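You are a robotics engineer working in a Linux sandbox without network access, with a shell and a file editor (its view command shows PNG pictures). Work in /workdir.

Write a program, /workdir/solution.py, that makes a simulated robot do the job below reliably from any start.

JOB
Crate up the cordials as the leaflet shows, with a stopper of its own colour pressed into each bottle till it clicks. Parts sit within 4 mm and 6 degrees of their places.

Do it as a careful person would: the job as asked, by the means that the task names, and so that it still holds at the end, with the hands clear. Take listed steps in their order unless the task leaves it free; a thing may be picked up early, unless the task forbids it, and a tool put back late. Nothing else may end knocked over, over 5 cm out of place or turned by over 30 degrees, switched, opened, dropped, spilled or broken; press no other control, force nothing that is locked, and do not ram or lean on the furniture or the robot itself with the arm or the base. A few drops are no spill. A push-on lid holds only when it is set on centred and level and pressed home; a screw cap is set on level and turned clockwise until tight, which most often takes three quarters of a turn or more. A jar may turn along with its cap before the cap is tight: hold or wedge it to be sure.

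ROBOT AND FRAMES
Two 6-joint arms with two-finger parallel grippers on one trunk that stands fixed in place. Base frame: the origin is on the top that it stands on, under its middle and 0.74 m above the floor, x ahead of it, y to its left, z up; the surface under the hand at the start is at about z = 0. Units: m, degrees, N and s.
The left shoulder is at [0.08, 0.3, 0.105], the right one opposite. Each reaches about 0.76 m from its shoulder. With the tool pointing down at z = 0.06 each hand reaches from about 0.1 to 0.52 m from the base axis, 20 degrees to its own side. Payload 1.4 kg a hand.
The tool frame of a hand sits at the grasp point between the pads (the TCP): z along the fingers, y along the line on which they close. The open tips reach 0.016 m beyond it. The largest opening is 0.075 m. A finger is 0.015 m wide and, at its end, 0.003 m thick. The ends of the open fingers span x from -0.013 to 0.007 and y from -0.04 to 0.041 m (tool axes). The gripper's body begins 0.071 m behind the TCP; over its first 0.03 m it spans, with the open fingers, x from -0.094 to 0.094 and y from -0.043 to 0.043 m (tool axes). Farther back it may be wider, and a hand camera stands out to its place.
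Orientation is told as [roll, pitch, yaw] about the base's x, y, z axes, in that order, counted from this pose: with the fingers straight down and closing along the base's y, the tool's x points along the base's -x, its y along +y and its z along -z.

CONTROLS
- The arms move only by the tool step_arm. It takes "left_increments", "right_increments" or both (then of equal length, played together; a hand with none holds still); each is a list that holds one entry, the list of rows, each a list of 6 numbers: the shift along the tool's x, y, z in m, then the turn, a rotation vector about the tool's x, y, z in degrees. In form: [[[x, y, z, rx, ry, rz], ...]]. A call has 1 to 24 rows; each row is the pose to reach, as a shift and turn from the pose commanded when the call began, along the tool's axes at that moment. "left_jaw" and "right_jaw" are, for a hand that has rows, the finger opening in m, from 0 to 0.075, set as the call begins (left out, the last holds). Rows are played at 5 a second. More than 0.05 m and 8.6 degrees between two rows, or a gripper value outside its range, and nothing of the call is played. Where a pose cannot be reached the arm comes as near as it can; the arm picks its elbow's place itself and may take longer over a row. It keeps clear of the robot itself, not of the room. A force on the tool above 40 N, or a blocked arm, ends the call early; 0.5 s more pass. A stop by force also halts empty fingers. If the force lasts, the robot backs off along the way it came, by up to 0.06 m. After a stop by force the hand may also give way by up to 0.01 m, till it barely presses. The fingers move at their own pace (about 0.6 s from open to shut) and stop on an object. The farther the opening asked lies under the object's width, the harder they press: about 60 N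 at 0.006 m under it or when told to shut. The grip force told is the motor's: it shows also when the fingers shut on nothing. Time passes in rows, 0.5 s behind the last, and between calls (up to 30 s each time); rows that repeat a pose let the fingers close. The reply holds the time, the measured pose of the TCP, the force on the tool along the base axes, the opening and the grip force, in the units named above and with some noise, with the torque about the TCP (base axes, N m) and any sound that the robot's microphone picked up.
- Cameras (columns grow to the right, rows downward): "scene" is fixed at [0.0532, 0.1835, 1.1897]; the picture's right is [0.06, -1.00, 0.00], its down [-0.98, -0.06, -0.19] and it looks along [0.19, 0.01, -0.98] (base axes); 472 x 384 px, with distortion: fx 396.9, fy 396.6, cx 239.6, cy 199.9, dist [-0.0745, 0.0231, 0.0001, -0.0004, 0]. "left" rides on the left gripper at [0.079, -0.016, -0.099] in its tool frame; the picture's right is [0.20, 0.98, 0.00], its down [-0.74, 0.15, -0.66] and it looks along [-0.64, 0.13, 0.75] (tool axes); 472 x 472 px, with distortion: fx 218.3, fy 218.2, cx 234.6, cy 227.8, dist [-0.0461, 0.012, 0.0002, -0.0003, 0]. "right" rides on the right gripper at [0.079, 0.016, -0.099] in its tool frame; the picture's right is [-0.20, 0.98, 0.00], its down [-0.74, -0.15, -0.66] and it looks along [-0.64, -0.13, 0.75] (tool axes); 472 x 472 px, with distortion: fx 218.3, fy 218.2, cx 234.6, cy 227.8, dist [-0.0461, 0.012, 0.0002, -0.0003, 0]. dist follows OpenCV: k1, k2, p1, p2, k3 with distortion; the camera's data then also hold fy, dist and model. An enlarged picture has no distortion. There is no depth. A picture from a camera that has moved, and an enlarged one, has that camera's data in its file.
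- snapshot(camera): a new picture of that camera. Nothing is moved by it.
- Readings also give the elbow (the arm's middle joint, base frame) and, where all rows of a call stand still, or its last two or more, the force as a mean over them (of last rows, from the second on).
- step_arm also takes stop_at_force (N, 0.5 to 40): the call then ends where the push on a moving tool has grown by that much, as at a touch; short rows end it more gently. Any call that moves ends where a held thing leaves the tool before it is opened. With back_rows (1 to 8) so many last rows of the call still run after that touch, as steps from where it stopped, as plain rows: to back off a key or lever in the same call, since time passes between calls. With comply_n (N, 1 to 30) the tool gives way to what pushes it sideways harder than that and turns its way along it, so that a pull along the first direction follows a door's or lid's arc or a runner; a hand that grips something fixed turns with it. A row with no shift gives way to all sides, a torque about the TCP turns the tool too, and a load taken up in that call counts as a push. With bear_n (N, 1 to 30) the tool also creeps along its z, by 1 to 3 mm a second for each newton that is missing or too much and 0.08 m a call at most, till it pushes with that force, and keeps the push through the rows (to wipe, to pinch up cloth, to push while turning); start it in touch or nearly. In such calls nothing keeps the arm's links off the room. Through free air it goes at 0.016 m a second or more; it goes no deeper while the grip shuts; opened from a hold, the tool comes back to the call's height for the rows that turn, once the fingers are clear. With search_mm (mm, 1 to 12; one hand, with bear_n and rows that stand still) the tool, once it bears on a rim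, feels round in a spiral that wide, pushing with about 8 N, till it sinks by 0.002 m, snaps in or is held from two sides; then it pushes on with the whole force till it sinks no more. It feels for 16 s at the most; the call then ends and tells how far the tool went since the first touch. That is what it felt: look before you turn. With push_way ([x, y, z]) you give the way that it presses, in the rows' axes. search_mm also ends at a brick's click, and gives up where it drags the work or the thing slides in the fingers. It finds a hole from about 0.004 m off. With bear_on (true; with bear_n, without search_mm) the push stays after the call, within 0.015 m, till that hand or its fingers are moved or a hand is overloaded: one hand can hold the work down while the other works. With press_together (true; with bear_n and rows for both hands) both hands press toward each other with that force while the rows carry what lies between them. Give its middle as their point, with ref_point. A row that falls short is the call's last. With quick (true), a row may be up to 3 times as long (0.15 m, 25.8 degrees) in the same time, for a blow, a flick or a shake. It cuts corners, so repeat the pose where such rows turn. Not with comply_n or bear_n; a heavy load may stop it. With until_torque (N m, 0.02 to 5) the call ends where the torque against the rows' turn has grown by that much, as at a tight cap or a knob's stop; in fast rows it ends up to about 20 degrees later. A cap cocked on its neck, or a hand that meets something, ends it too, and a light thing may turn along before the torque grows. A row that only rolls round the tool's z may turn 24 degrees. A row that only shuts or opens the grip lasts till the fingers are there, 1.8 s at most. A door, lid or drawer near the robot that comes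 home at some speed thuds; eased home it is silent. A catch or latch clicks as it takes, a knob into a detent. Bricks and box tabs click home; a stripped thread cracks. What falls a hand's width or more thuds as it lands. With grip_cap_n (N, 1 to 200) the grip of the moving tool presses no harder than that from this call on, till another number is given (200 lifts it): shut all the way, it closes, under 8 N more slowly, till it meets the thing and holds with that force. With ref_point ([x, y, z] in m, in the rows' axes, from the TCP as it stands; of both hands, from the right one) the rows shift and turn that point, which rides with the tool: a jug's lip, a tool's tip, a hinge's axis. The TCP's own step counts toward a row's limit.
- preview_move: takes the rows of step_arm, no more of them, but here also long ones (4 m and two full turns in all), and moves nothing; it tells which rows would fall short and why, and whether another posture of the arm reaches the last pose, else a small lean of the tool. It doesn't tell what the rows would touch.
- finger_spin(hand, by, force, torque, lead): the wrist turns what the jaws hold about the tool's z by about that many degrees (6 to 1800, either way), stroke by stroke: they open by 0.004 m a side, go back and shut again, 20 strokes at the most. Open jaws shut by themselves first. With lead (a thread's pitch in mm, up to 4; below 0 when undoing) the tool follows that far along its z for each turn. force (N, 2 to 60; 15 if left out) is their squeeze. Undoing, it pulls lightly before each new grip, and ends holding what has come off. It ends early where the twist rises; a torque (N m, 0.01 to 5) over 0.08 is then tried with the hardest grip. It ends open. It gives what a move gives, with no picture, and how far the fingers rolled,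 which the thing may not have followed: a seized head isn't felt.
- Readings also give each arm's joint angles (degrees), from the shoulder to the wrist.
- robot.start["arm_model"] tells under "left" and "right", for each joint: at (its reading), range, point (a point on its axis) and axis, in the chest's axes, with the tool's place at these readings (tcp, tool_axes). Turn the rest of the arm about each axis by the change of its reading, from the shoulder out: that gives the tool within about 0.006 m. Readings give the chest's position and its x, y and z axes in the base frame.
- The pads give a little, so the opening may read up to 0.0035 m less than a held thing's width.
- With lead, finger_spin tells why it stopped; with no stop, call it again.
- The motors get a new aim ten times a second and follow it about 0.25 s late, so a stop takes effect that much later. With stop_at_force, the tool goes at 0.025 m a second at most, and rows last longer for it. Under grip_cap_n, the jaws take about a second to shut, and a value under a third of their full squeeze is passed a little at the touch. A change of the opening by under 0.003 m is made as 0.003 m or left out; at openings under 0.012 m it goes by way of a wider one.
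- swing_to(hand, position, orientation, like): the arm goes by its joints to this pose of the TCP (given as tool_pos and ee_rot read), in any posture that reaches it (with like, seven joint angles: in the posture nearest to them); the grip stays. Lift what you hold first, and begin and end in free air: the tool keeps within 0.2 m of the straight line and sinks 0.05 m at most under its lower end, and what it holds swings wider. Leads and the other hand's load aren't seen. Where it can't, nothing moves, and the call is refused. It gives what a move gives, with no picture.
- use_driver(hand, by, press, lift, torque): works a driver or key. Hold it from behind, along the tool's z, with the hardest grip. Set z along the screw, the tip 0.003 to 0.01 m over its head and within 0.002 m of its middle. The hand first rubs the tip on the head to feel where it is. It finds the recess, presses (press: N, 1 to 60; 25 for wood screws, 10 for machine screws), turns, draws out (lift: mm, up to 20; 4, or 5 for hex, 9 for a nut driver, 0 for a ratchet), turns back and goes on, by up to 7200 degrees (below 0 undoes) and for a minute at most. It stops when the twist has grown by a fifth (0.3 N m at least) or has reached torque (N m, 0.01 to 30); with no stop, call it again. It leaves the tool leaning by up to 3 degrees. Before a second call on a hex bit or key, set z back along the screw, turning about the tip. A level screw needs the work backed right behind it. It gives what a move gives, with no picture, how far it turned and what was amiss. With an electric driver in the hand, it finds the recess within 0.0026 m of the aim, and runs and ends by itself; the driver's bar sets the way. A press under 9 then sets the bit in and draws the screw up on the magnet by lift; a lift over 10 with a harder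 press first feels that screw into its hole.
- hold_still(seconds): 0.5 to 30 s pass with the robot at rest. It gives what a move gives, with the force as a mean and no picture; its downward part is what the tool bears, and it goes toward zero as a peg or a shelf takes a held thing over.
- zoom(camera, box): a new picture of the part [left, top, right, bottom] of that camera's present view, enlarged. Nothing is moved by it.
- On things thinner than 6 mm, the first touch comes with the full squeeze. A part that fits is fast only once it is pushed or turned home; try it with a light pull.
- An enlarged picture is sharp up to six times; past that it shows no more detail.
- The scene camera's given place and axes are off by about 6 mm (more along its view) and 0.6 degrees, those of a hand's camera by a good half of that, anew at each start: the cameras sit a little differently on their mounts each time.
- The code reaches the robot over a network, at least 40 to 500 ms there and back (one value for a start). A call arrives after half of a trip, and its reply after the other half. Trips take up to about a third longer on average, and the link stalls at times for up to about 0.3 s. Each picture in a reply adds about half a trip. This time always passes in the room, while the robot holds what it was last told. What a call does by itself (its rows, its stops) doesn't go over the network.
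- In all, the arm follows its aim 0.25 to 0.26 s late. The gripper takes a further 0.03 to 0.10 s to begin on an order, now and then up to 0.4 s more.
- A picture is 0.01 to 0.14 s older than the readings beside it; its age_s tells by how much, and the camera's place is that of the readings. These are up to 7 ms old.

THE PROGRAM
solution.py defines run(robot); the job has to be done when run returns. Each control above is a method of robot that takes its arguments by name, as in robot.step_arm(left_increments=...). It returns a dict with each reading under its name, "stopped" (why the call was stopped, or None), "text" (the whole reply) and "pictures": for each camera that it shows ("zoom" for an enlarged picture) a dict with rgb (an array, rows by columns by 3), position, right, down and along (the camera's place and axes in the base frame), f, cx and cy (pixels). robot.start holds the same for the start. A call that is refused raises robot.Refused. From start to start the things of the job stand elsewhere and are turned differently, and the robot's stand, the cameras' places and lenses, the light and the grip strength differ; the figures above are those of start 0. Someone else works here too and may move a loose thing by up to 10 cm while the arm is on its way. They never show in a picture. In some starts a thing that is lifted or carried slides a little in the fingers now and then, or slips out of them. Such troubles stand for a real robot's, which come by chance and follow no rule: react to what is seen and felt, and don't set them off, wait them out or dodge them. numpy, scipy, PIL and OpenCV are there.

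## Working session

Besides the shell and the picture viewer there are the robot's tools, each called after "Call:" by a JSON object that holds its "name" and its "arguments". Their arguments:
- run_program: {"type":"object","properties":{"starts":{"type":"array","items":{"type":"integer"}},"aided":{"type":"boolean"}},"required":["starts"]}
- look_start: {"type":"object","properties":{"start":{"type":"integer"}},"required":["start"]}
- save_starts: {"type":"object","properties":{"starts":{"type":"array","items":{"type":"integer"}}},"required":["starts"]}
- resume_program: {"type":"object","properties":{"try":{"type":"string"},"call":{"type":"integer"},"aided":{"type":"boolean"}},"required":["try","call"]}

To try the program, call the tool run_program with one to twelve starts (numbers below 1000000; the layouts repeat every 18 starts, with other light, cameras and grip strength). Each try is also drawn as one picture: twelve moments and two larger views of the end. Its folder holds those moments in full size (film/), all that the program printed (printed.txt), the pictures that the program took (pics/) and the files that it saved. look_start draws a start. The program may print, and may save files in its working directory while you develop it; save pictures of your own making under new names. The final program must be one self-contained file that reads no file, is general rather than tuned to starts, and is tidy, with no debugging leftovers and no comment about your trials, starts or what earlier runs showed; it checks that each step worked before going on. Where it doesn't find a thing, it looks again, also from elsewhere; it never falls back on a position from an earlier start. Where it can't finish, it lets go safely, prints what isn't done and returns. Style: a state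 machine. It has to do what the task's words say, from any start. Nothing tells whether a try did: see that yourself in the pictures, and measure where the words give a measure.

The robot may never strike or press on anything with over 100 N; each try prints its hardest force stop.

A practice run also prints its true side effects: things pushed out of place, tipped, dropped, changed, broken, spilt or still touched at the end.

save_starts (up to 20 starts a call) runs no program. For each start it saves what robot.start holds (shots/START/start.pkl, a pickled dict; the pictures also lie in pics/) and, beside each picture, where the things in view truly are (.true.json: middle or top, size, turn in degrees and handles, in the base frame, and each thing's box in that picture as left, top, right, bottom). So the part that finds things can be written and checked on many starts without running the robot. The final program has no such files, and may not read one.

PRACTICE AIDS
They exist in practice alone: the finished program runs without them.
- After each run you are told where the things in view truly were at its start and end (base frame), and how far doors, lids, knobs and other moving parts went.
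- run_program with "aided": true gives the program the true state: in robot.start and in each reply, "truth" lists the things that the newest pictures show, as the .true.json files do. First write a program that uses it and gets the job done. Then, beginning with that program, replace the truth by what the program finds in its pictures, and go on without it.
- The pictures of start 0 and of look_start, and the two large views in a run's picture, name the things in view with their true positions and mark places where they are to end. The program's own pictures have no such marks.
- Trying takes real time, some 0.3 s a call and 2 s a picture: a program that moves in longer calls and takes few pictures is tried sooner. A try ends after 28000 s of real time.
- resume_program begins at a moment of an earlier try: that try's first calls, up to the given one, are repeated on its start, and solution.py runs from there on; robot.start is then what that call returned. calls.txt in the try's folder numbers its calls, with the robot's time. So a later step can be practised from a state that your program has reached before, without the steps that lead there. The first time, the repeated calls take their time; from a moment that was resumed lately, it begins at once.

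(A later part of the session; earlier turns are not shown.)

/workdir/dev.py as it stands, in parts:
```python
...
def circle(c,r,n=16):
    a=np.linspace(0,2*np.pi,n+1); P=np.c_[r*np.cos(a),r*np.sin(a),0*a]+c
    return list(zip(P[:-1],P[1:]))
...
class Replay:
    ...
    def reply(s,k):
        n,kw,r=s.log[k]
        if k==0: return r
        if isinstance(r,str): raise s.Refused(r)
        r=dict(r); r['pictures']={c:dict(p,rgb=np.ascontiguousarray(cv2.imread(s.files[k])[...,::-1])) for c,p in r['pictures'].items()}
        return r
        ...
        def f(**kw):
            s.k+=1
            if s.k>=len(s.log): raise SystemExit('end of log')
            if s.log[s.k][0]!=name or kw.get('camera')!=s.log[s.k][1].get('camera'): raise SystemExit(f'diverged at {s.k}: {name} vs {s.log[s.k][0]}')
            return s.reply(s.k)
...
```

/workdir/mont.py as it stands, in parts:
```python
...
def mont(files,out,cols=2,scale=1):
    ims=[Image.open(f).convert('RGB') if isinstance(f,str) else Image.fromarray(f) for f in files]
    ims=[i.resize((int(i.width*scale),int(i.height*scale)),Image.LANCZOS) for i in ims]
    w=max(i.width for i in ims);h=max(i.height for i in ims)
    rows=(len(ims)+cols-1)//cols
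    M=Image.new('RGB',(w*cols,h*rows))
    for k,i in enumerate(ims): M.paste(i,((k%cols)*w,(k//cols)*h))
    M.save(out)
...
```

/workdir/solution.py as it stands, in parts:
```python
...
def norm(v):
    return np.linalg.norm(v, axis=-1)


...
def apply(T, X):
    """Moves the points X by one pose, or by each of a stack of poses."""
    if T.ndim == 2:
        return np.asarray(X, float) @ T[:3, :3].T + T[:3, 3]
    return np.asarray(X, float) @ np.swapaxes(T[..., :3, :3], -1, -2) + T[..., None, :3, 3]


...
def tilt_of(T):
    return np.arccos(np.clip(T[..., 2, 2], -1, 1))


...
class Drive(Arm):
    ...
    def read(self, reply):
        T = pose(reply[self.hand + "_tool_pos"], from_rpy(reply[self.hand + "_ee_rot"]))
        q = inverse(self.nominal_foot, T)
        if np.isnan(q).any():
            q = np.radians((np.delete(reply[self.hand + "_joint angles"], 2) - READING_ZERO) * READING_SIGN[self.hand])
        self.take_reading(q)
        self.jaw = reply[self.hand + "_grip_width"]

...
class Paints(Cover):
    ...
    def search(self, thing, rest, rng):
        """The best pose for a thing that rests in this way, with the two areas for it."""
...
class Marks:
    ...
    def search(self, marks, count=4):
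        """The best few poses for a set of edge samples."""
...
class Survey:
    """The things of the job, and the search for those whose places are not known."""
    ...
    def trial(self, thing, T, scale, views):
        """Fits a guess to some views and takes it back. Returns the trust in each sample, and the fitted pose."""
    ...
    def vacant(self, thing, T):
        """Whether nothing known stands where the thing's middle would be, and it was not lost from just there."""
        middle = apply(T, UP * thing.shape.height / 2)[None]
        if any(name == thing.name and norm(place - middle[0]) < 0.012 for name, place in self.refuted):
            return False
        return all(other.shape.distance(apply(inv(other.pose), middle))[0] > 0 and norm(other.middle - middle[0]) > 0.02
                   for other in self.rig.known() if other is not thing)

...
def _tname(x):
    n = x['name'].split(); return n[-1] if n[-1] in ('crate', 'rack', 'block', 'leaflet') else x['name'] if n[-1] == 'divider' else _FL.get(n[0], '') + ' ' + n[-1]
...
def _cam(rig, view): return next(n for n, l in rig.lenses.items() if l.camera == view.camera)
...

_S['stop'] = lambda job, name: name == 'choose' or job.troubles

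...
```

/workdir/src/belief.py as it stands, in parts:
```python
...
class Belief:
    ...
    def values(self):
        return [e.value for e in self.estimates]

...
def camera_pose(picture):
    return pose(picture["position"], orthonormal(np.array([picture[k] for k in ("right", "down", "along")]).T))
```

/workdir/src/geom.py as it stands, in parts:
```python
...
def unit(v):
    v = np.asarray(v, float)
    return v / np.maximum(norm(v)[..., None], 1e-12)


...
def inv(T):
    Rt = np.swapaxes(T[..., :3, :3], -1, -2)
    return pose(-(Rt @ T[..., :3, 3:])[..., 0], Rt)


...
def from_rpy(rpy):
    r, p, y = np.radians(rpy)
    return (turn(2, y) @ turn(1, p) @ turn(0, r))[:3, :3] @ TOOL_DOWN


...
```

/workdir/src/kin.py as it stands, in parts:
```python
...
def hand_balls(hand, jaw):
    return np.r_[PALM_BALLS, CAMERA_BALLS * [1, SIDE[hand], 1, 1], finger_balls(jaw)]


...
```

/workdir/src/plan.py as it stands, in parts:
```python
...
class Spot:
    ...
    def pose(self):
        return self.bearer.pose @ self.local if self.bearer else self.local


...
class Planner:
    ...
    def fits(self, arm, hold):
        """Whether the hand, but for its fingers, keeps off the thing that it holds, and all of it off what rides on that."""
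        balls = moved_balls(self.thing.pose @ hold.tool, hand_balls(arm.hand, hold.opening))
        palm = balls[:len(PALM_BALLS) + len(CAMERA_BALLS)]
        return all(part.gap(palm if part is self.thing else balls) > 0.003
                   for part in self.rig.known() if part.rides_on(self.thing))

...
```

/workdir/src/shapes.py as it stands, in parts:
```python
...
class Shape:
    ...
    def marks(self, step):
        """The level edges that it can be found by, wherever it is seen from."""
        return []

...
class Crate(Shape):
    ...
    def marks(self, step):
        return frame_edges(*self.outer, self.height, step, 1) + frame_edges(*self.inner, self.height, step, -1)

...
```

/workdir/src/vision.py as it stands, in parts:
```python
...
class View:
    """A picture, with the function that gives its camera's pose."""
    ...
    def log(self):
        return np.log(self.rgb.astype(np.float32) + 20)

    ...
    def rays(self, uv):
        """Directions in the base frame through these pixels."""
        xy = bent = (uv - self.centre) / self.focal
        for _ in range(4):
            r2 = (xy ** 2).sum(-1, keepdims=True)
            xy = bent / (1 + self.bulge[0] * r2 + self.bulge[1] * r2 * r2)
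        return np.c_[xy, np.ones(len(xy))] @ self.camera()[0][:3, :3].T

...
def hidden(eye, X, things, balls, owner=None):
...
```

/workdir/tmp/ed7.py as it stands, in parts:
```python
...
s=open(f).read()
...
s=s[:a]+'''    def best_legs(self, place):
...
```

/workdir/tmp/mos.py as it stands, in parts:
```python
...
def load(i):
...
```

```bash
cd /workdir; ls runs/016_start32/pics/*.png | sed 's/.*\///' | tr '\n' ' '; cat mont.py; sed -n 60,140p dev.py
```

```text
000_left.png 000_right.png 000_scene.png 012_zoom.png 013_zoom.png 014_zoom.png 015_zoom.png 016_zoom.png 017_zoom.png 018_zoom.png 019_zoom.png 020_zoom.png 025_left.png 027_left.png 030_left.png 034_left.png 038_left.png 039_zoom.png 040_zoom.png 043_left.png 045_left.png 049_right.png 052_right.png 054_right.png 055_zoom.png 057_zoom.png 058_zoom.png 061_right.png 062_zoom.png 063_zoom.png 064_zoom.png 068_right.png 072_right.png 073_zoom.png 074_zoom.png 075_zoom.png 077_right.png 078_zoom.png 080_zoom.png 081_zoom.png 082_zoom.png 083_zoom.png 084_zoom.png 085_zoom.png 086_zoom.png 087_zoom.png 088_zoom.png 089_zoom.png 090_zoom.png 095_zoom.png 096_zoom.png 097_zoom.png 098_zoom.png 099_zoom.png 100_zoom.png 101_zoom.png 102_zoom.png 104_zoom.png 108_left.png 109_zoom.png 110_zoom.png 113_left.png 116_left.png 118_right.png 122_right.png 124_right.png import sys
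from PIL import Image
def mont(files,out,cols=2,scale=1):
    ims=[Image.open(f).convert('RGB') if isinstance(f,str) else Image.fromarray(f) for f in files]
    ims=[i.resize((int(i.width*scale),int(i.height*scale)),Image.LANCZOS) for i in ims]
    w=max(i.width for i in ims);h=max(i.height for i in ims)
    rows=(len(ims)+cols-1)//cols
    M=Image.new('RGB',(w*cols,h*rows))
    for k,i in enumerate(ims): M.paste(i,((k%cols)*w,(k//cols)*h))
    M.save(out)
if __name__=='__main__':
    mont(sys.argv[4:],sys.argv[1],int(sys.argv[2]),float(sys.argv[3]))
            cv2.circle(im,tuple(np.round(u*16).astype(int)),int(16*r),(0,255,0) if t>.4 else (0,80,255),-1,cv2.LINE_AA,4)
    return im
FLAV=dict(purple='plum',yellow='apple',pink='rhubarb',plum='plum',apple='apple',rhubarb='rhubarb')
def ortho(view,O,U,V,ur,vr,res=1e-4,grid=.005):
    us=np.arange(ur[0],ur[1],res);vs=np.arange(vr[1],vr[0],-res)
    X=np.array(O)+us[None,:,None]*np.array(U)+vs[:,None,None]*np.array(V)
    uv=view.pixels(X.reshape(-1,3)).reshape(len(vs),len(us),2).astype(np.float32)
    im=cv2.remap(view.rgb,uv,None,cv2.INTER_CUBIC); im=np.clip(im*1.25,0,255).astype(np.uint8); ov=im.copy()
    for u in np.arange(np.ceil(ur[0]/grid),ur[1]/grid)*grid:
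        x=int(round((u-ur[0])/res));cv2.line(ov,(x,0),(x,len(vs)),(0,255,255),1);cv2.putText(im,'%d'%round(u*1e3),(x+1,10),0,.35,(0,255,255))
    for v in np.arange(np.ceil(vr[0]/grid),vr[1]/grid)*grid:
        y=int(round((vr[1]-v)/res));cv2.line(ov,(0,y),(len(us),y),(0,255,255),1);cv2.putText(im,'%d'%round(v*1e3),(0,y-1),0,.35,(0,255,255))
    return cv2.addWeighted(im,.7,ov,.3,0)
def row(ims,out):
    h=max(i.shape[0] for i in ims);im=np.concatenate([np.pad(i,((0,h-i.shape[0]),(0,0),(0,0))) for i in ims],1)
    if out: cv2.imwrite(out,im[...,::-1])
    return im
def col(ims,out):
    w=max(i.shape[1] for i in ims);im=np.concatenate([np.pad(i,((0,0),(0,w-i.shape[1]),(0,0))) for i in ims],0)
    if out: cv2.imwrite(out,im[...,::-1])
    return im
def draw_balls(view,balls,sc=1,im=None):
    from geom import inv,apply
    im=cv2.resize(view.rgb,None,fx=sc,fy=sc,interpolation=cv2.INTER_CUBIC) if im is None else im
    Y=apply(inv(view.camera()[0]),balls[:,:3]);uv=(view.project(Y)+.5)*sc-.5
    for u,y,r in zip(uv,Y,balls[:,3]):
        if y[2]>.03 and abs(u).max()<3000: cv2.circle(im,tuple(np.round(u*16).astype(int)),int(16*sc*view.focal[0]*r/y[2]),(0,255,0),1,cv2.LINE_AA,4)
    return im
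class Replay:
    class Refused(Exception): pass
    def __init__(s,run,strict=True):
        s.dir=sorted(glob.glob(f'/workdir/runs/{run}'))[-1]; s.log=pickle.load(open(s.dir+'/rec.pkl','rb')); s.start=s.log[0][2]; s.k=0; s.strict=strict
        import os
        fs=sorted((f for f in glob.glob(s.dir+'/pics/*.png') if not os.path.basename(f).startswith('000_')),key=lambda f:int(os.path.basename(f).split('_')[0]))
        s.files=dict(zip([k for k,l in enumerate(s.log) if k and not isinstance(l[2],str) and l[2]['pictures']],fs))
    def reply(s,k):
        n,kw,r=s.log[k]
        if k==0: return r
        if isinstance(r,str): raise s.Refused(r)
        r=dict(r); r['pictures']={c:dict(p,rgb=np.ascontiguousarray(cv2.imread(s.files[k])[...,::-1])) for c,p in r['pictures'].items()}
        return r
    def __getattr__(s,name):
        def f(**kw):
            s.k+=1
            if s.k>=len(s.log): raise SystemExit('end of log')
            if s.log[s.k][0]!=name or kw.get('camera')!=s.log[s.k][1].get('camera'): raise SystemExit(f'diverged at {s.k}: {name} vs {s.log[s.k][0]}')
            return s.reply(s.k)
        return f
```

```bash
cd /workdir; p=runs/016_start32/pics; ./py mont.py tmp/a.png 3 0.8 $p/054_right.png $p/057_zoom.png $p/068_right.png $p/077_right.png $p/099_zoom.png $p/108_left.png
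```

```text
(no output)
```

View /workdir/tmp/a.png

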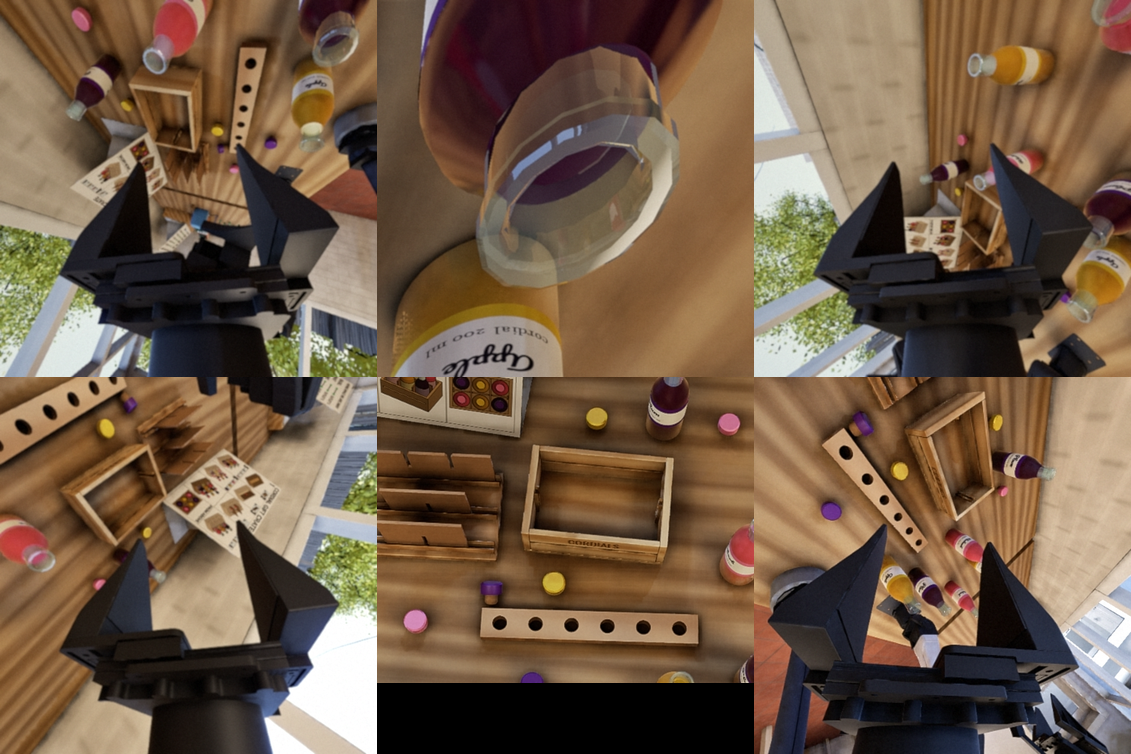

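```bash
cd /workdir; cat > tmp/fits.py <<'E'
# usage: fits.py run n1 n2 ... [s=scale] [c=cols]: overlays of the fits made at these call numbers (all pictures since the previous fit)
import sys; sys.path.insert(0,'/workdir')
from dev import *
a=sys.argv[1:]; opt={x[0]:float(x[2:]) for x in a if '=' in x}; a=[x for x in a if '=' not in x]
R=Replay(a[0]); marks=pickle.load(open(R.dir+'/marks.pkl','rb')); ims=[]
off=opt.get('o',0)
for n in map(int,a[1:]):
    k=int(n-off); cam=R.log[k][1].get('camera'); im=cv2.imread(R.files[k])[...,::-1].copy(); sc=opt.get('s',1.0)*400/im.shape[1]
    im=cv2.resize(im,None,fx=sc,fy=sc,interpolation=cv2.INTER_AREA)
    ms=[m for m in marks if m[0]>=n and m[1]==cam]; ms=[m for m in ms if m[0]==ms[0][0]] if ms else []
    for uv,tr in (ms[-1][2].values() if ms else []):
        for u,t in zip((uv+.5)*sc-.5,tr): cv2.circle(im,tuple(np.round(u*16).astype(int)),14,(0,255,0) if t>.4 else (0,80,255),-1,cv2.LINE_AA,4)
    cv2.putText(im,'%d %s'%(n,cam),(3,14),0,.5,(255,255,0)); ims.append(im)
mont(ims,'tmp/a.png',int(opt.get('c',3)))
E
awk '$1>=33&&$1<=58' runs/016_start30/log.txt | grep -v NEG | cut -c1-5,12-150 | sed 's/  */ /g'; cat src/vision.py | sed -n 60,201p
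```

```text
 35 fit left 0.77 0.65 0.67 0.82 0.80 0.11 0.46 0.46 0.40 0.60 0.64 0.29 0.58 0.40 0.35 0.72
 37 fit left 0.87 0.59 0.82 0.86 0.82 0.32 0.46 0.48 0.52 0.46 0.53 0.61 0.50 0.77
 40 fit right 0.83 0.69 0.74 0.81 0.44 0.53 0.12 0.69 0.47 0.55 0.27 0.45 0.06
 42 fit right 0.16 0.10
 42 fit scene 0.45 0.52 0.48 0.53
 42 LOST rhubarb bottle [ 353.4 -536.8 82.4]
 44 fit right 0.10
 44 fit scene 0.55
 44 LOST rhubarb stopper [ 357.7 -639.7 14.5]
 46 fit right 0.29 0.07 0.07 0.18 0.33 0.28 0.20 0.05 0.01 0.03 0.04
 49 fit right 0.74 0.66 0.45 0.46 0.31 0.39 0.41 0.47 0.39
 52 fit right 0.29 0.20 0.40 0.36 0.28 0.16 0.09 0.14 0.05
 55 fit right 0.81 0.62 0.58 0.69 0.50 0.40 0.35 0.46
 57 fit right 0.70 0.86 0.74
            margin = -0.0007 if thing is owner else 0.001
            covered[near] = thing.shape.hides(apply(back, eye), apply(back, X[near]), margin)
    return covered


class Outline:
    """The samples of one thing's edges that a view should show."""
    SPACING = 8

    def __init__(self, view, thing, things, balls):
        self.view, self.thing = view, thing
        C, T = view.camera()[0], thing.pose
        self.scale = view.focal[0] / max(norm(thing.middle - C[:3, 3]), 0.05)
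        edges = thing.shape.edges(apply(inv(T), C[:3, 3]), self.SPACING / self.scale)
        self.samples = np.concatenate(edges + [np.zeros((0, 12))])
        self.edge = np.repeat(np.arange(len(edges)), [len(e) for e in edges])
        X = apply(T, self.samples[:, :3])
        Y = apply(inv(C), X)
        seen = (Y[:, 2] > 0.02) & view.shows(view.project(Y), 5)
        if seen.any():
            seen[seen] = ~hidden(C[:3, 3], X[seen], things, balls, thing)
        self.samples, self.edge = self.samples[seen], self.edge[seen]

    def linearise(self, C, camera_jacobian):
        """Finds pixels and normals, and how they shift with the thing's own small motion against the camera."""
        T, jacobian = self.thing.frame()
        self.from_errors = adjoint(inv(T)) @ (jacobian - camera_jacobian)
        M, X = inv(C) @ T, self.samples[:, :3]
        Y = apply(M, X)
        self.uv = self.view.project(Y)
        G = (self.view.project(Y[:, None] + 1e-5 * M[:3, :3].T) - self.uv[:, None]) / 1e-5
        tangent = unit(np.einsum("nji,nj->ni", G, self.samples[:, 3:6]))
        self.normal = np.c_[-tangent[:, 1], tangent[:, 0]]
        g = np.einsum("nji,ni->nj", G, self.normal)
        flip = np.where((g * self.samples[:, 6:9]).sum(1) < 0, -1, 1)[:, None]
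        self.normal, g = self.normal * flip, g * flip
        self.slopes = np.c_[g, np.cross(X, g)]

    def strengths(self, reach):
        """How well the picture shows each sample's edge at every half pixel along its normal."""
        offsets, beside = np.arange(-reach - 5, reach + 5.1, 0.5), np.array([-2.5, -0.8, 0.8, 2.5])
        tangent = self.normal[:, ::-1] * [1, -1]
        uv = self.uv[:, None, None] + offsets[:, None, None] * self.normal[:, None, None]
        uv = (uv + beside[:, None] * tangent[:, None, None]).astype(np.float32).reshape(len(self.uv), -1, 2)
        colour = cv2.remap(self.view.log, uv, None, cv2.INTER_LINEAR, borderMode=cv2.BORDER_REPLICATE)
        colour = colour.reshape(len(uv), len(offsets), len(beside), 3).mean(2)
        fine = 2 * ndimage.gaussian_filter1d(colour, 1.6, axis=1, order=1)
        sharp = fine - 2 * ndimage.gaussian_filter1d(colour.mean(2, keepdims=True), 6, axis=1, order=1)
        change = self.samples[:, None, 9:]
        signed = np.minimum((fine * change).sum(-1), (sharp * change).sum(-1))
        unsigned = 0.7 * norm(sharp) * ((fine * sharp).sum(-1) > 0)
        return np.where(change.any(-1), np.maximum(signed, 0), unsigned)[:, 10:-10]

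    def match(self, window):
        """Finds the edge near each sample: its offset in pixels and how far it can be trusted."""
        strength, window = self.strengths(5), window * (1 + 0.00025 * min(self.scale, 5000))
        offsets = np.arange(-4.5, 4.6, 0.5)
        before, at, after = strength[:, :-2], strength[:, 1:-1], strength[:, 2:]
        merit = np.sqrt(at) * np.exp(-0.5 * (offsets / window) ** 2) * ((at > before) & (at >= after))
        pick = np.arange(len(at)), merit.argmax(1)
        a, b, c = before[pick], at[pick] * (merit[pick] > 0), after[pick]
        self.offset = offsets[pick[1]] + np.clip(0.25 * (a - c) / np.minimum(a - 2 * b + c, -1e-9), -0.25, 0.25)
        self.trust = b * b / (b * b + 0.02 ** 2) / (1 + (self.offset / window) ** 2) ** 2

    def information(self):
        """Normal equations of the matches. The samples of one edge share a bias, so they count for less."""
        shared = 0.25 ** 2 + (0.00012 * self.scale) ** 2
        weight = self.trust / (0.35 ** 2 + shared * np.bincount(self.edge, self.trust)[self.edge])
        return self.slopes.T @ (self.slopes * weight[:, None]), self.slopes.T @ (weight * self.offset)

    @property
    def support(self):
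        return self.trust.mean() if len(self.edge) else 0.0


def stacked(outlines, view):
    C, jacobian = view.camera()
    for outline in outlines:
        outline.linearise(C, jacobian)
    return np.concatenate([outline.from_errors for outline in outlines])


def coarse_change(belief, view, outlines, rng):
    """Searches the likely errors for those that bring the most samples on to edges."""
    A = stacked(outlines, view)
    variances, axes = np.linalg.eigh(A @ belief.covariance @ A.T)
    sigmas = np.sqrt(np.maximum(variances, 1e-14))
    shifts = np.concatenate([o.slopes @ (axes * sigmas)[6 * k:6 * k + 6] for k, o in enumerate(outlines)])
    effects, ways = np.linalg.eigh(shifts.T @ shifts / len(shifts))
    ways = ways[:, effects > 0.4 ** 2][:, -9:]
    if not ways.size:
        return np.zeros(Belief.SIZE)
    shifts = shifts @ ways
    extent, count = np.sqrt((shifts ** 2).sum(1).mean()), ways.shape[1]
    reach = int(np.clip(3.5 * extent, 6, 70))
    strength = np.concatenate([o.strengths(reach) for o in outlines])
    strength = strength / (strength + 0.05)
    rows = np.arange(len(shifts)) * strength.shape[1]
    tries = np.r_[np.zeros((1, count)), rng.normal(size=(min(2500, int(300 * extent) + 200), count)) * 1.2]
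    for blur in [b for b in (8, 5.6, 4, 2.8, 2, 1.4, 1, 0.7) if b < max(extent * 0.6, 1.1)]:
        soft = ndimage.gaussian_filter1d(strength, 2 * blur, axis=1, mode="constant").ravel()
        places = np.clip(((tries @ shifts.T + reach) * 2 + 0.5).astype(int), 0, strength.shape[1] - 1)
        best = tries[np.argsort(0.001 * (tries ** 2).sum(1) - soft[places + rows].mean(1))[:40]]
        scatter = np.linalg.cholesky(np.linalg.inv(2 * np.eye(count) + 4 * shifts.T @ shifts / len(rows) / blur ** 2))
        tries = np.r_[best, best[(40 * rng.random(500) ** 2).astype(int)] + rng.normal(size=(500, count)) @ scatter.T]
    return belief.covariance @ A.T @ (axes / sigmas) @ ways @ best[0]


def fit_view(belief, view, wanted, things, balls, rng, search=True):
    """Corrects the belief so that the wanted things match the view. Returns their outlines, with their support."""
    def outlines_now():
        covering = balls()
        return [o for o in (Outline(view, t, things, covering) for t in wanted) if len(o.edge) >= 6]

    before, change = belief.values(), np.zeros(Belief.SIZE)
    outlines = outlines_now()
    if outlines and search:
        change = coarse_change(belief, view, outlines, rng)
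        belief.shift(before, change)
        outlines = outlines_now()
    used, gain = outlines, None
    for window in (2, 1.5, 1.2, 1) if outlines else ():
        stacked(outlines, view)
        for outline in outlines:
            outline.match(window)
        used = [o for o in outlines if o.support > (0.25 if window < 1.3 else 0.1)]
        if not used:
            break
        A = np.concatenate([o.from_errors for o in used])
        H, g = np.zeros((len(A), len(A))), np.zeros(len(A))
        for k, outline in enumerate(used):
            H[6 * k:6 * k + 6, 6 * k:6 * k + 6], g[6 * k:6 * k + 6] = outline.information()
        PA = belief.covariance @ A.T
        gain = np.linalg.solve((np.eye(len(A)) + H @ A @ PA).T, PA.T).T
        change = gain @ (g + H @ A @ change)
        belief.shift(before, change)
    if used:
        covariance = belief.covariance - gain @ H @ PA.T
        belief.covariance = (covariance + covariance.T) / 2
    else:
        belief.shift(before, np.zeros(Belief.SIZE))
    return outlines
```

```bash
cd /workdir; ./py tmp/fits.py 016_start30 40 41 46 49 52 55 s=0.95; cat src/belief.py | sed -n 60,188p
```

```text
    def __init__(self, belief, kind, shape, flavour=None):
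        self.kind, self.shape, self.flavour = kind, shape, flavour
        self.name = f"{flavour} {kind}" if flavour else kind
        self.place, self.bearer, self.found = Estimate(belief, np.eye(4), 0), None, False

    @property
    def known(self):
        return self.found and (self.bearer is None or self.bearer.known)

    @property
    def root(self):
        return self.bearer.root if isinstance(self.bearer, Thing) else self

    def rides_on(self, other):
        return self is other or isinstance(self.bearer, Thing) and self.bearer.rides_on(other)

    def frame(self):
        return self.place.mounted(*self.bearer.frame()) if self.bearer else self.place.mounted()

    @property
    def pose(self):
        return self.bearer.pose @ self.place.value if self.bearer else self.place.value

    @property
    def middle(self):
        return apply(self.pose, UP * self.shape.height / 2)

    def gap(self, balls):
        return (self.shape.distance(apply(inv(self.pose), balls[:, :3])) - balls[:, 3]).min()

    def put(self, T, sigmas, bearer=None, about=None):
        """Takes a new pose; the sigmas are counted in the frame `about`, else level, where the thing rests."""
        about = pose(apply(T, UP * self.shape.height / 2 * (T[2, 2] < 0.9))) if about is None else about
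        self.place.reset(inv(bearer.pose) @ T if bearer else T, sigmas, inv(T) @ about)
        self.bearer, self.found = bearer, True

    def loosen(self, scale):
        """Allows for a shift that was not seen: a slide in the fingers, play in its place, a push over the table."""
        frame = self.pose
        if isinstance(self.bearer, Arm):
            frame, sigmas = self.bearer.pose, spread([0.004, 0.0003, 0.004], np.radians([0.7, 6, 0.7]))
        elif self.bearer:
            sigmas = spread([0.0015, 0.0015, 0.003], np.radians([2, 2, 1]))
        elif frame[2, 2] > 0.9:
            sigmas = spread([0.008, 0.008, 0], np.radians([0, 0, 4]))
        else:
            frame, sigmas = pose(self.middle), spread([0.008, 0.008, 0.0005], np.radians([3, 3, 15]))
        self.place.loosen(sigmas * scale, inv(self.pose) @ frame)


class Arm:
    """Where an arm truly is, given what its motors read."""
    FLEX = np.radians([0, 0.03, 0.19, 0.25, 0.9, 0])
    PLAY = np.radians([0.13, 0.02, 0.01, 0.02, 0.05, 0.08])
    WOBBLE = spread(0.0004, 0.08 * DEG)
    known = True

    def __init__(self, belief, hand, start):
        self.hand, self.nominal_foot = hand, flat_pose(0.06, 0.3 * SIDE[hand])
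        tool = pose(start[hand + "_tool_pos"], from_rpy(start[hand + "_ee_rot"]))
        self.nominal_mount = inv(tool) @ camera_pose(start["pictures"][hand])
        self.foot = Estimate(belief, self.nominal_foot, np.array([0.006, 0.006, 0.003, 0.012, 0.012, 0.002]))
        self.zero = Estimate(belief, np.zeros(6), np.radians([1.5, 1.5, 2, 2.5, 3, 2.5]))
        self.flex = Estimate(belief, self.FLEX, self.FLEX * 0.5)
        self.play = Estimate(belief, self.PLAY, self.PLAY * 0.4)
        self.wobble = Estimate(belief, np.eye(4), self.WOBBLE)
        self.mount = Estimate(belief, self.nominal_mount, spread(0.0035, 0.35 * DEG))
        self.reading, self.trail = inverse(self.nominal_foot, tool), np.zeros(6)
        self.jaw, self.load, self.push = start[hand + "_grip_width"], None, 0.0

    def take_reading(self, q):
        change = q - self.reading
        self.trail = np.clip(self.trail + change / self.PLAY, -1, 1)
        kept = np.exp(-np.abs(change).max() / 0.3)
        self.wobble.value = twist(untwist(self.wobble.value) * kept)
        self.wobble.fade(kept)
        self.wobble.loosen(self.WOBBLE * np.sqrt(1 - kept ** 2))
        self.reading = q

    def load_torques(self, frames):
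        """Torques from the weight of what is held, and from pushing it straight down on to something."""
        if self.load is None:
            return np.zeros(6)
        middle = apply(frames[6] @ self.load.place.value, UP * self.load.shape.height * 0.4)
        pads = apply(frames[6], (PAD_MIDDLE, 0, 0.009 * (self.load.kind == "stopper")))
        return joint_torques(frames, middle, -9.81 * self.load.shape.mass * UP) + joint_torques(frames, pads, self.push * UP)

    def torques(self, q):
        frames = link_frames(self.nominal_foot, q + self.zero.value)
        return weight_torques(frames) + self.load_torques(frames)

    def bent(self, q):
        """The true joint angles at a reading."""
        return q + self.zero.value + self.flex.value * self.torques(q) - self.play.value * self.trail

    def unbent(self, joints):
        """The reading at which the true joint angles are these."""
        q = joints - self.zero.value
        return q + joints - self.bent(q)

    @property
    def joints(self):
        return self.bent(self.reading)

    @property
    def pose(self):
        return forward(self.foot.value, self.joints) @ self.wobble.value

    def frame(self):
        foot, jacobian = self.foot.mounted()
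        frames = link_frames(foot, self.joints)
        twists = joint_twists(frames)
        jacobian[:, self.zero.rows] = twists
        jacobian[:, self.flex.rows] = twists * self.torques(self.reading)
        jacobian[:, self.play.rows] = -twists * self.trail
        return self.wobble.mounted(frames[6], jacobian)

    def balls(self):
        frames = link_frames(self.foot.value, self.joints)
        frames[6] = frames[6] @ self.wobble.value
        return arm_balls(frames, hand_balls(self.hand, self.jaw))

    def camera(self):
        return self.mount.mounted(*self.frame())


def camera_pose(picture):
    return pose(picture["position"], orthonormal(np.array([picture[k] for k in ("right", "down", "along")]).T))
```

View /workdir/tmp/a.png

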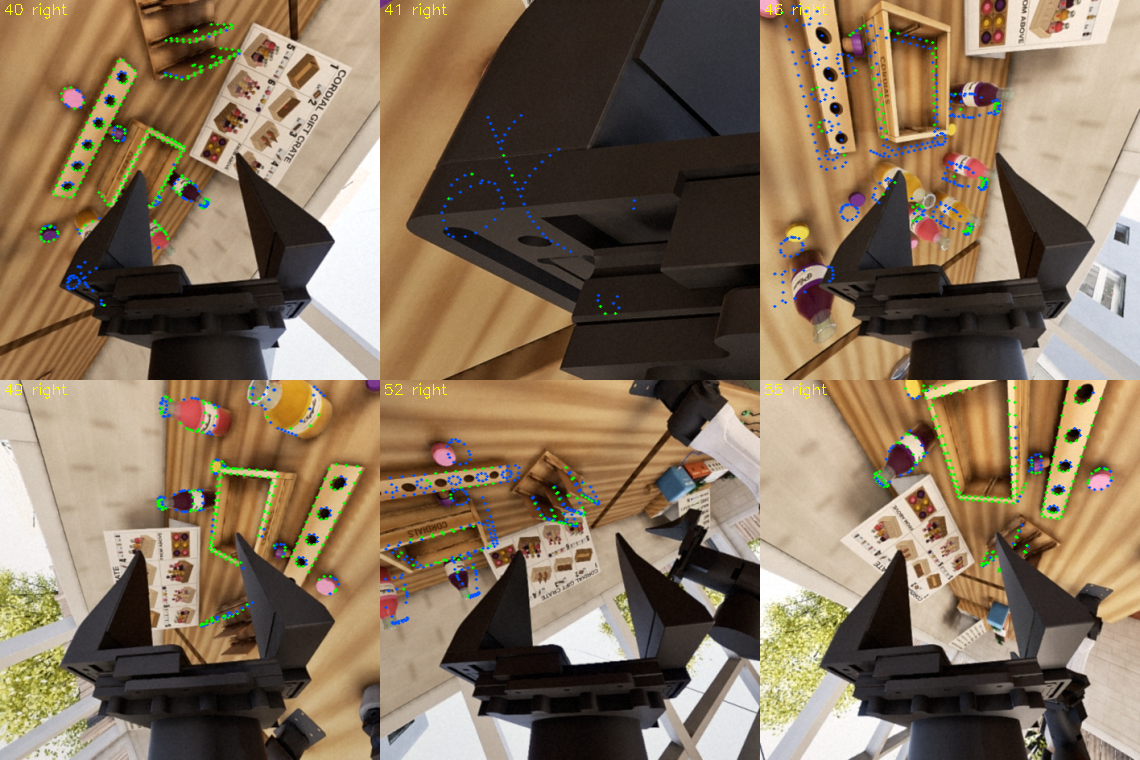

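```bash
cd /workdir; sed -n 68,116p src/kin.py; sed -n 1,60p src/vision.py; cat > tmp/fb.py <<'E'
import sys; sys.path.insert(0,'/workdir')
from dev import *
from job import *
R=Replay('016_start30'); ims=[]
for k,hand in ((52,'right'),(20,'left')):
    p=R.reply(k)['pictures'][hand]; s=R.start
    mount=inv(pose(s[hand+'_tool_pos'],from_rpy(s[hand+'_ee_rot'])))@camera_pose(s['pictures'][hand])
    v=View(p,lambda:(mount,None)); im=np.clip(v.rgb*1.6,0,255).astype(np.uint8)
    uv=np.stack(np.meshgrid(np.arange(0,472,5),np.arange(0,472,5)),-1).reshape(-1,2)
    X=mount[:3,3]+0.5*unit(v.rays(uv))
    h=hidden(mount[:3,3],X,[],hand_balls(hand,0.075))
    for u in uv[h]: cv2.circle(im,tuple(int(x) for x in u),1,(0,255,0),-1)
    ims.append(im)
mont(ims,'tmp/a.png',2)
E
./py tmp/fb.py
```

```text
def weight_torques(frames):
    torques = np.zeros(6)
    for link, mass, middle in LINK_MASSES:
        torques[:link + 1] += joint_torques(frames, apply(frames[link], middle), -9.81 * mass * UP)[:link + 1]
    return torques


def ball_chain(a, b, radius, gap=1.2):
    a, b = np.array(a, float), np.array(b, float)
    return [(*p, radius) for p in np.linspace(a, b, int(np.ceil(norm(b - a) / radius / gap)) + 1)]


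# The robot's body as balls (x, y, z, radius): for each link, for the hand in the tool's frame, for one shut finger.
LINK_BALLS = [np.array(balls) for balls in (
    ball_chain((0, 0, 0.04), (0.015, 0, 0.1), 0.052),
    ball_chain((0, 0, 0.04), (0, 0, 0.21), 0.042) + [(0, 0, 0.264, 0.056)],
    [(0.045, 0, 0.045, 0.056)] + ball_chain((0.09, 0, 0.06), (0.21, 0, 0.06), 0.036),
    [(0, 0, 0, 0.045), (0.05, 0, -0.025, 0.038), (0.062, 0, -0.074, 0.042)])]
PALM_BALLS = np.array(
    ball_chain((-0.044, 0, -0.1), (-0.044, 0, -0.175), 0.035) + [(-0.088, 0, -0.093, 0.022)]
    + [ball for y in (-0.031, -0.01, 0.01, 0.031) for ball in ball_chain((-0.08, y, -0.07), (-0.007, y, -0.07), 0.015)])
CAMERA_BALLS = np.array(ball_chain((-0.005, 0, -0.124), (0.065, -0.014, -0.114), 0.009, 1.6) + [(0.087, -0.018, -0.108, 0.02)])
FINGER_BALLS = np.array([ball for z, r, x0, x1 in (
    (0.013, 0.003, -0.012, 0.006), (0.007, 0.0035, -0.016, 0.006), (0, 0.0045, -0.022, 0.007),
    (-0.008, 0.0055, -0.029, 0.008), (-0.018, 0.007, -0.039, 0.009), (-0.03, 0.0095, -0.058, 0.011),
    (-0.047, 0.014, -0.096, 0.013)) for ball in ball_chain((x0 + r, r, z), (x1 - r, r, z), r, 1.4)])
POLE_BALLS = np.array([(0, 0, 0.02, 0.055), (-0.11, 0, 0.66, 0.07)] + ball_chain((0, 0, 0.07), (-0.17, 0, 0.58), 0.03, 1.5))


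def finger_balls(jaw):
    finger = FINGER_BALLS + [0, jaw / 2, 0, 0]
    return np.r_[finger, finger * [1, -1, 1, 1]]


def hand_balls(hand, jaw):
    return np.r_[PALM_BALLS, CAMERA_BALLS * [1, SIDE[hand], 1, 1], finger_balls(jaw)]


def moved_balls(T, balls):
    centres = apply(T, balls[:, :3])
    return np.concatenate([centres, np.broadcast_to(balls[:, 3:], centres.shape[:-1] + (1,))], -1)


def arm_balls(frames, on_tool):
    """Balls of the links and of what rides on the tool, for the frames of one posture or of a stack."""
    parts = [moved_balls(frames[..., k, :, :], balls) for k, balls in enumerate(LINK_BALLS)]
    return np.concatenate(parts + [moved_balls(frames[..., 6, :, :], on_tool)], -2)
from belief import *

# ---------------------------------------------------------------- fitting the belief to a picture


class View:
    """A picture, with the function that gives its camera's pose."""

    def __init__(self, picture, camera):
        self.rgb, self.camera = picture["rgb"], camera
        self.focal = np.array([picture["f"], picture.get("fy", picture["f"])])
        self.centre = np.array([picture["cx"], picture["cy"]])
        self.bulge = picture["dist"][:2] if picture.get("dist") is not None else (0, 0)
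        self.size = np.array(self.rgb.shape[1::-1])

    @cached_property
    def log(self):
        return np.log(self.rgb.astype(np.float32) + 20)

    def project(self, Y):
        """Pixels of points in the camera's frame."""
        xy = Y[..., :2] / np.maximum(Y[..., 2:], 1e-3)
        r2 = np.minimum((xy ** 2).sum(-1, keepdims=True), 3)
        return xy * (1 + self.bulge[0] * r2 + self.bulge[1] * r2 * r2) * self.focal + self.centre

    def pixels(self, X):
        return self.project(apply(inv(self.camera()[0]), X))

    def rays(self, uv):
        """Directions in the base frame through these pixels."""
        xy = bent = (uv - self.centre) / self.focal
        for _ in range(4):
            r2 = (xy ** 2).sum(-1, keepdims=True)
            xy = bent / (1 + self.bulge[0] * r2 + self.bulge[1] * r2 * r2)
        return np.c_[xy, np.ones(len(xy))] @ self.camera()[0][:3, :3].T

    def shows(self, uv, border=0):
        return ((uv >= border) & (uv <= self.size - 1 - border)).all(-1)


def behind_balls(eye, X, balls):
    """Which points are hidden from the eye by any of the balls (x, y, z, radius)."""
    centres, radii = balls[:, :3] - eye, balls[:, 3]
    apart = norm(centres) > radii + 0.005
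    centres, radii = centres[apart], radii[apart]
    depth = norm(X - eye)
    along = np.clip(unit(X - eye) @ centres.T, 0, depth[:, None])
    gaps = (centres ** 2).sum(1) - 2 * along * (unit(X - eye) @ centres.T) + along ** 2
    return (gaps < radii ** 2).any(1)


def hidden(eye, X, things, balls, owner=None):
    covered = behind_balls(eye, X, balls)
    rays = unit(X - eye)
    for thing in things:
        to_middle = thing.middle - eye
        near = ~covered & (to_middle @ to_middle - (rays @ to_middle) ** 2 < (thing.shape.radius + 0.005) ** 2)
        if near.any():
            back = inv(thing.pose)
            margin = -0.0007 if thing is owner else 0.001
```

View /workdir/tmp/a.png

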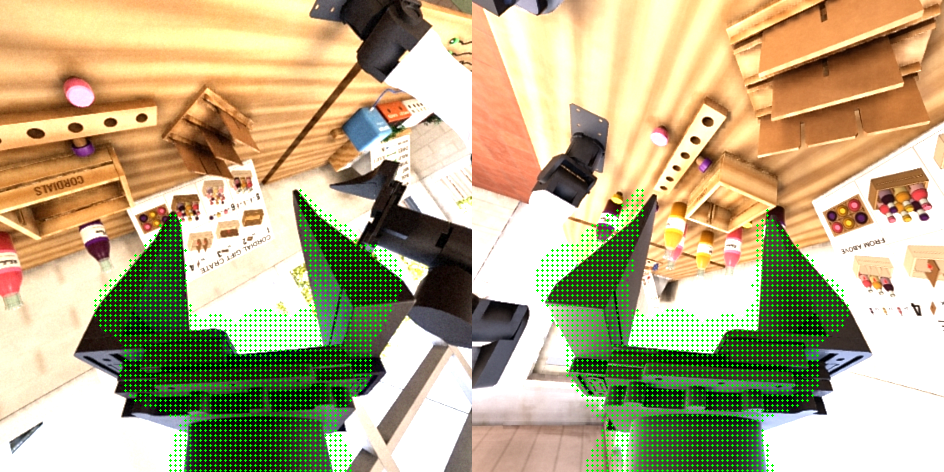

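```bash
cd /workdir; cat > tmp/gs.py <<'E'
import sys,os; sys.path.insert(0,'/workdir')
from dev import *
run=sys.argv[1]; R=Replay(run); os.makedirs('/tmp/w'+run,exist_ok=True); os.chdir('/tmp/w'+run)
import types
M=types.ModuleType('sol'); sys.modules['sol']=M
src=open(R.dir+'/solution.py').read(); src=src[:src.index('_S[\'stop\'] = lambda')]
exec(compile(src,'sol','exec'),M.__dict__)
M._S['stop']=lambda job,name: name=='choose' or job.troubles
rows=[]
def guesses(self, thing, paints):
    found=[paints.search(thing,rest,self.rig.rng) for rest in thing.shape.rests]
    rng=self.rig.rng; self.rig.rng=np.random.default_rng(1); w=M._S['job']; 
    for T,shown,whole in filter(None,found):
        if shown>0.15*whole and self.vacant(thing,T):
            tr,T2=self.trial(thing,T,0.4,[paints.view])
            mid=M.apply(T,M.UP*thing.shape.height/2)
            xs=[(np.linalg.norm(c-mid),c) for n,cs in ALL.items() if n==thing.name for c in cs]
            d,c=min(xs,key=lambda x:x[0])
            rows.append(dict(n=M._S['n'],name=thing.name,cam=M._cam(self.rig,paints.view),tilt=M.tilt_of(T)/M.DEG,ttilt=TILT[tuple(c)],d=d,shown=shown,whole=whole,ne=len(tr)-1,sup=tr.mean(),pos=mid))
    self.rig.rng=rng
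    return [(shown*(1 if T[2,2]>0.9 else 0.85),T) for T,shown,whole in filter(None,found) if shown>0.4*whole and self.vacant(thing,T)]
ALL={};TILT={}
for l in R.log:
    r=l[2]
    if isinstance(r,dict) and 'truth' in r:
        for x in (r['truth']['things'] if isinstance(r['truth'],dict) else r['truth']):
            cs=ALL.setdefault(M._tname(x),[]); c=np.array(x['centre'])
            if all(np.linalg.norm(c-o)>0.01 for o in cs): cs.append(c); TILT[tuple(c)]=x.get('tilt')
M.Survey.guesses=guesses
try: M.run(R)
except SystemExit as e: print(e)
pickle.dump(rows,open('/workdir/tmp/gs_%s.pkl'%run,'wb'))
E
time (ls runs | grep 016_ | xargs -P2 -n1 ./py tmp/gs.py 2>&1 | tail -15)
cat > tmp/gs2.py <<'E'
import pickle,glob,numpy as np
rows=[dict(r,run=f[-6:-4]) for f in sorted(glob.glob('tmp/gs_016*.pkl')) for r in pickle.load(open(f,'rb'))]
for kind in ('bottle','stopper'):
  for cam in ('scene','hand'):
    print(kind,cam)
    for lab,sel in (('right',lambda r:r['d']<0.05 and abs(r['tilt']-r['ttilt'])<15),('wrong rest',lambda r:r['d']<0.11 and abs(r['tilt']-r['ttilt'])>=15),('false',lambda r:r['d']>=0.11)):
        rs=[r for r in rows if kind in r['name'] and (r['cam']=='scene')==(cam=='scene') and sel(r)]
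        if rs: print('  %-10s n=%3d'%(lab,len(rs)),'ratio',np.percentile([r['shown']/r['whole'] for r in rs],[0,5,25,50,75,95,100]).round(2),'sup',np.percentile([r['sup'] for r in rs],[0,5,25,50,75,95,100]).round(2))
E
./py tmp/gs2.py
```

```text
pictures 36 time 150.9 rss 248
pictures 57 time 152.3 rss 292
pictures 34 time 114.9 rss 243
pictures 37 time 105.9 rss 250
pictures 36 time 134.9 rss 258
pictures 37 time 111.8 rss 240
pictures 35 time 108.4 rss 246
pictures 48 time 127.5 rss 254
pictures 63 time 178.7 rss 252
pictures 70 time 206.3 rss 251
pictures 37 time 108.0 rss 263
pictures 38 time 111.9 rss 249
bottle scene
  right      n= 74 ratio [0.37 0.46 0.69 0.82 0.9  0.96 0.99] sup [0.28 0.38 0.46 0.51 0.55 0.63 0.69]
  wrong rest n= 60 ratio [0.16 0.2  0.26 0.39 0.66 0.77 0.9 ] sup [0.08 0.12 0.17 0.23 0.27 0.37 0.41]
  false      n=  4 ratio [0.25 0.25 0.29 0.32 0.37 0.46 0.48] sup [0.07 0.08 0.12 0.18 0.24 0.28 0.29]
bottle hand
  right      n= 12 ratio [0.32 0.36 0.52 0.61 0.78 0.94 0.97] sup [0.18 0.24 0.34 0.46 0.5  0.56 0.56]
  wrong rest n=  9 ratio [0.3  0.32 0.36 0.51 0.59 0.6  0.6 ] sup [0.15 0.17 0.2  0.23 0.31 0.33 0.34]
  false      n=  3 ratio [0.29 0.31 0.38 0.47 0.54 0.6  0.62] sup [0.17 0.18 0.2  0.23 0.32 0.38 0.4 ]
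stopper scene
  right      n= 70 ratio [0.22 0.6  0.95 1.   1.   1.   1.  ] sup [0.   0.32 0.47 0.56 0.63 0.73 0.78]
  wrong rest n=200 ratio [0.35 0.52 0.86 1.   1.   1.   1.  ] sup [0.2  0.27 0.36 0.43 0.5  0.61 0.69]
  false      n= 15 ratio [0.19 0.34 0.44 0.59 0.67 0.88 0.88] sup [0.   0.   0.22 0.3  0.33 0.38 0.39]
stopper hand
  right      n=  7 ratio [0.81 0.84 0.92 0.99 1.   1.   1.  ] sup [0.38 0.42 0.52 0.53 0.55 0.57 0.58]
  wrong rest n= 21 ratio [0.45 0.51 0.67 0.92 1.   1.   1.  ] sup [0.   0.24 0.32 0.37 0.5  0.63 0.64]
real	1m39.312s
user	3m10.597s
sys	0m4.944s
```

```bash
cd /workdir; cat > tmp/gs3.py <<'E'
import pickle,glob,numpy as np,collections
rows=[dict(r,run=f[-6:-4]) for f in sorted(glob.glob('tmp/gs_016*.pkl')) for r in pickle.load(open(f,'rb'))]
groups=[];last=None
for r in rows:
    key=(r['run'],r['n'],r['name'])
    order=[0,90,64,180].index(min([0,90,64,180],key=lambda t:abs(t-r['tilt'])))
    if key!=last or order<=lo: groups.append([])
    groups[-1].append(r);last=key;lo=order
def lab(r): return 'right' if r['d']<0.05 and abs(r['tilt']-r['ttilt'])<15 else 'rest' if r['d']<0.11 else 'false'
def ev(kind,f):
    c=collections.Counter()
    for g in groups:
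        if kind in g[0]['name']:
            b=max(g,key=f); c[(lab(b) if f(b)>0 else 'none')+('*' if any(lab(r)=='right' for r in g) and not(lab(b)=='right' and f(b)>0) else '')]+=1
    return dict(sorted(c.items()))
for kind in ('bottle','stopper'):
    print(kind,'old',ev(kind,lambda r:r['shown']*(1 if r['tilt']<5 else .85)*(r['shown']>.4*r['whole'])))
    for w,th,pen in ((3,1.4,.3),(3,1.4,.5),(3,1.6,.3),(2,1.2,.3),(2,1.5,.2),(2,1.6,.3),(3,1.9,.3),(1,1.1,.2)):
        print(kind,w,th,pen,ev(kind,lambda r:r['shown']/r['whole']+w*r['sup']-th-pen*(r['tilt']>5)))
    for th,pen in ((1.3,.3),(1.6,.2),(1.9,.2)):
        print(kind,'area',th,pen,ev(kind,lambda r:r['whole']**.5*(r['shown']/r['whole']+3*r['sup']-th-pen*(r['tilt']>5))))
E
./py tmp/gs3.py
```

```text
bottle old {'false*': 1, 'none*': 3, 'rest*': 7, 'right': 74}
bottle 3 1.4 0.3 {'none*': 3, 'right': 82}
bottle 3 1.4 0.5 {'none*': 3, 'right': 82}
bottle 3 1.6 0.3 {'none*': 5, 'right': 80}
bottle 2 1.2 0.3 {'none*': 5, 'right': 80}
bottle 2 1.5 0.2 {'none*': 18, 'right': 67}
bottle 2 1.6 0.3 {'none*': 22, 'right': 63}
bottle 3 1.9 0.3 {'none*': 15, 'right': 70}
bottle 1 1.1 0.2 {'none*': 20, 'right': 65}
bottle area 1.3 0.3 {'none*': 1, 'right': 84}
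bottle area 1.6 0.2 {'none*': 5, 'right': 80}
bottle area 1.9 0.2 {'none*': 15, 'right': 70}
stopper old {'false': 3, 'rest*': 7, 'right': 69}
stopper 3 1.4 0.3 {'false': 1, 'none': 2, 'rest*': 15, 'right': 61}
stopper 3 1.4 0.5 {'false': 1, 'none': 2, 'rest*': 11, 'right': 65}
stopper 3 1.6 0.3 {'false': 1, 'none': 2, 'rest*': 15, 'right': 61}
stopper 2 1.2 0.3 {'false': 1, 'none': 2, 'rest*': 11, 'right': 65}
stopper 2 1.5 0.2 {'none': 3, 'none*': 3, 'rest*': 13, 'right': 60}
stopper 2 1.6 0.3 {'none': 3, 'none*': 7, 'rest*': 8, 'right': 61}
stopper 3 1.9 0.3 {'none': 3, 'none*': 3, 'rest*': 13, 'right': 60}
stopper 1 1.1 0.2 {'none': 3, 'none*': 6, 'rest*': 6, 'right': 64}
stopper area 1.3 0.3 {'false': 2, 'none': 1, 'rest*': 15, 'right': 61}
stopper area 1.6 0.2 {'false': 1, 'none': 2, 'rest*': 19, 'right': 57}
stopper area 1.9 0.2 {'none': 3, 'none*': 3, 'rest*': 17, 'right': 56}
```

```bash
cd /workdir; cat >> tmp/gs3.py <<'E'
print()
for kind,th in (('bottle',1.3),('stopper',1.3),('stopper',1.6),('stopper',1.8)):
  for cap in (.2,.5):
    print(kind,th,cap,ev(kind,lambda r:r['shown']*(1 if r['tilt']<5 else .85)*min(r['shown']/r['whole']+3*r['sup']-th-.3*(r['tilt']>5),cap)))
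E
./py tmp/gs3.py | tail -8; cat tmp/ed1.py | head -12
```

```text
bottle 1.3 0.2 {'none*': 1, 'right': 84}
bottle 1.3 0.5 {'none*': 1, 'right': 84}
stopper 1.3 0.2 {'false': 2, 'none': 1, 'rest*': 7, 'right': 69}
stopper 1.3 0.5 {'false': 2, 'none': 1, 'rest*': 6, 'right': 70}
stopper 1.6 0.2 {'false': 1, 'none': 2, 'rest*': 8, 'right': 68}
stopper 1.6 0.5 {'false': 1, 'none': 2, 'rest*': 11, 'right': 65}
stopper 1.8 0.2 {'none': 3, 'none*': 3, 'rest*': 8, 'right': 65}
stopper 1.8 0.5 {'none': 3, 'none*': 3, 'rest*': 10, 'right': 63}
import re
def sub(fn,a,b,n=1):
    s=open(fn).read(); assert s.count(a)>=1,(fn,a); assert n==0 or s.count(a)==n,(fn,a,s.count(a)); open(fn,'w').write(s.replace(a,b))
if __name__=='__main__':
    sub('src/shapes.py','0.074, 0.01, 0.123','0.074, 0.008, 0.123')
    sub('src/shapes.py','pitch, row, mass = 0.059, 0.0295, 0.3','pitch, row, mass = 0.059, 0.0295, 0.0')
    sub('src/shapes.py','mass, body, neck, lip = 0.25, 0.026, 0.013, 0.0142','mass = 0.38')
    sub('src/shapes.py','mass, plug, head = 0.008, 0.015, 0.015','mass, plug = 0.008, 0.015')
    f='src/belief.py'
    sub(f,'''else value @ twist(change[e.rows])

''','''else value @ twist(change[e.rows])
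```

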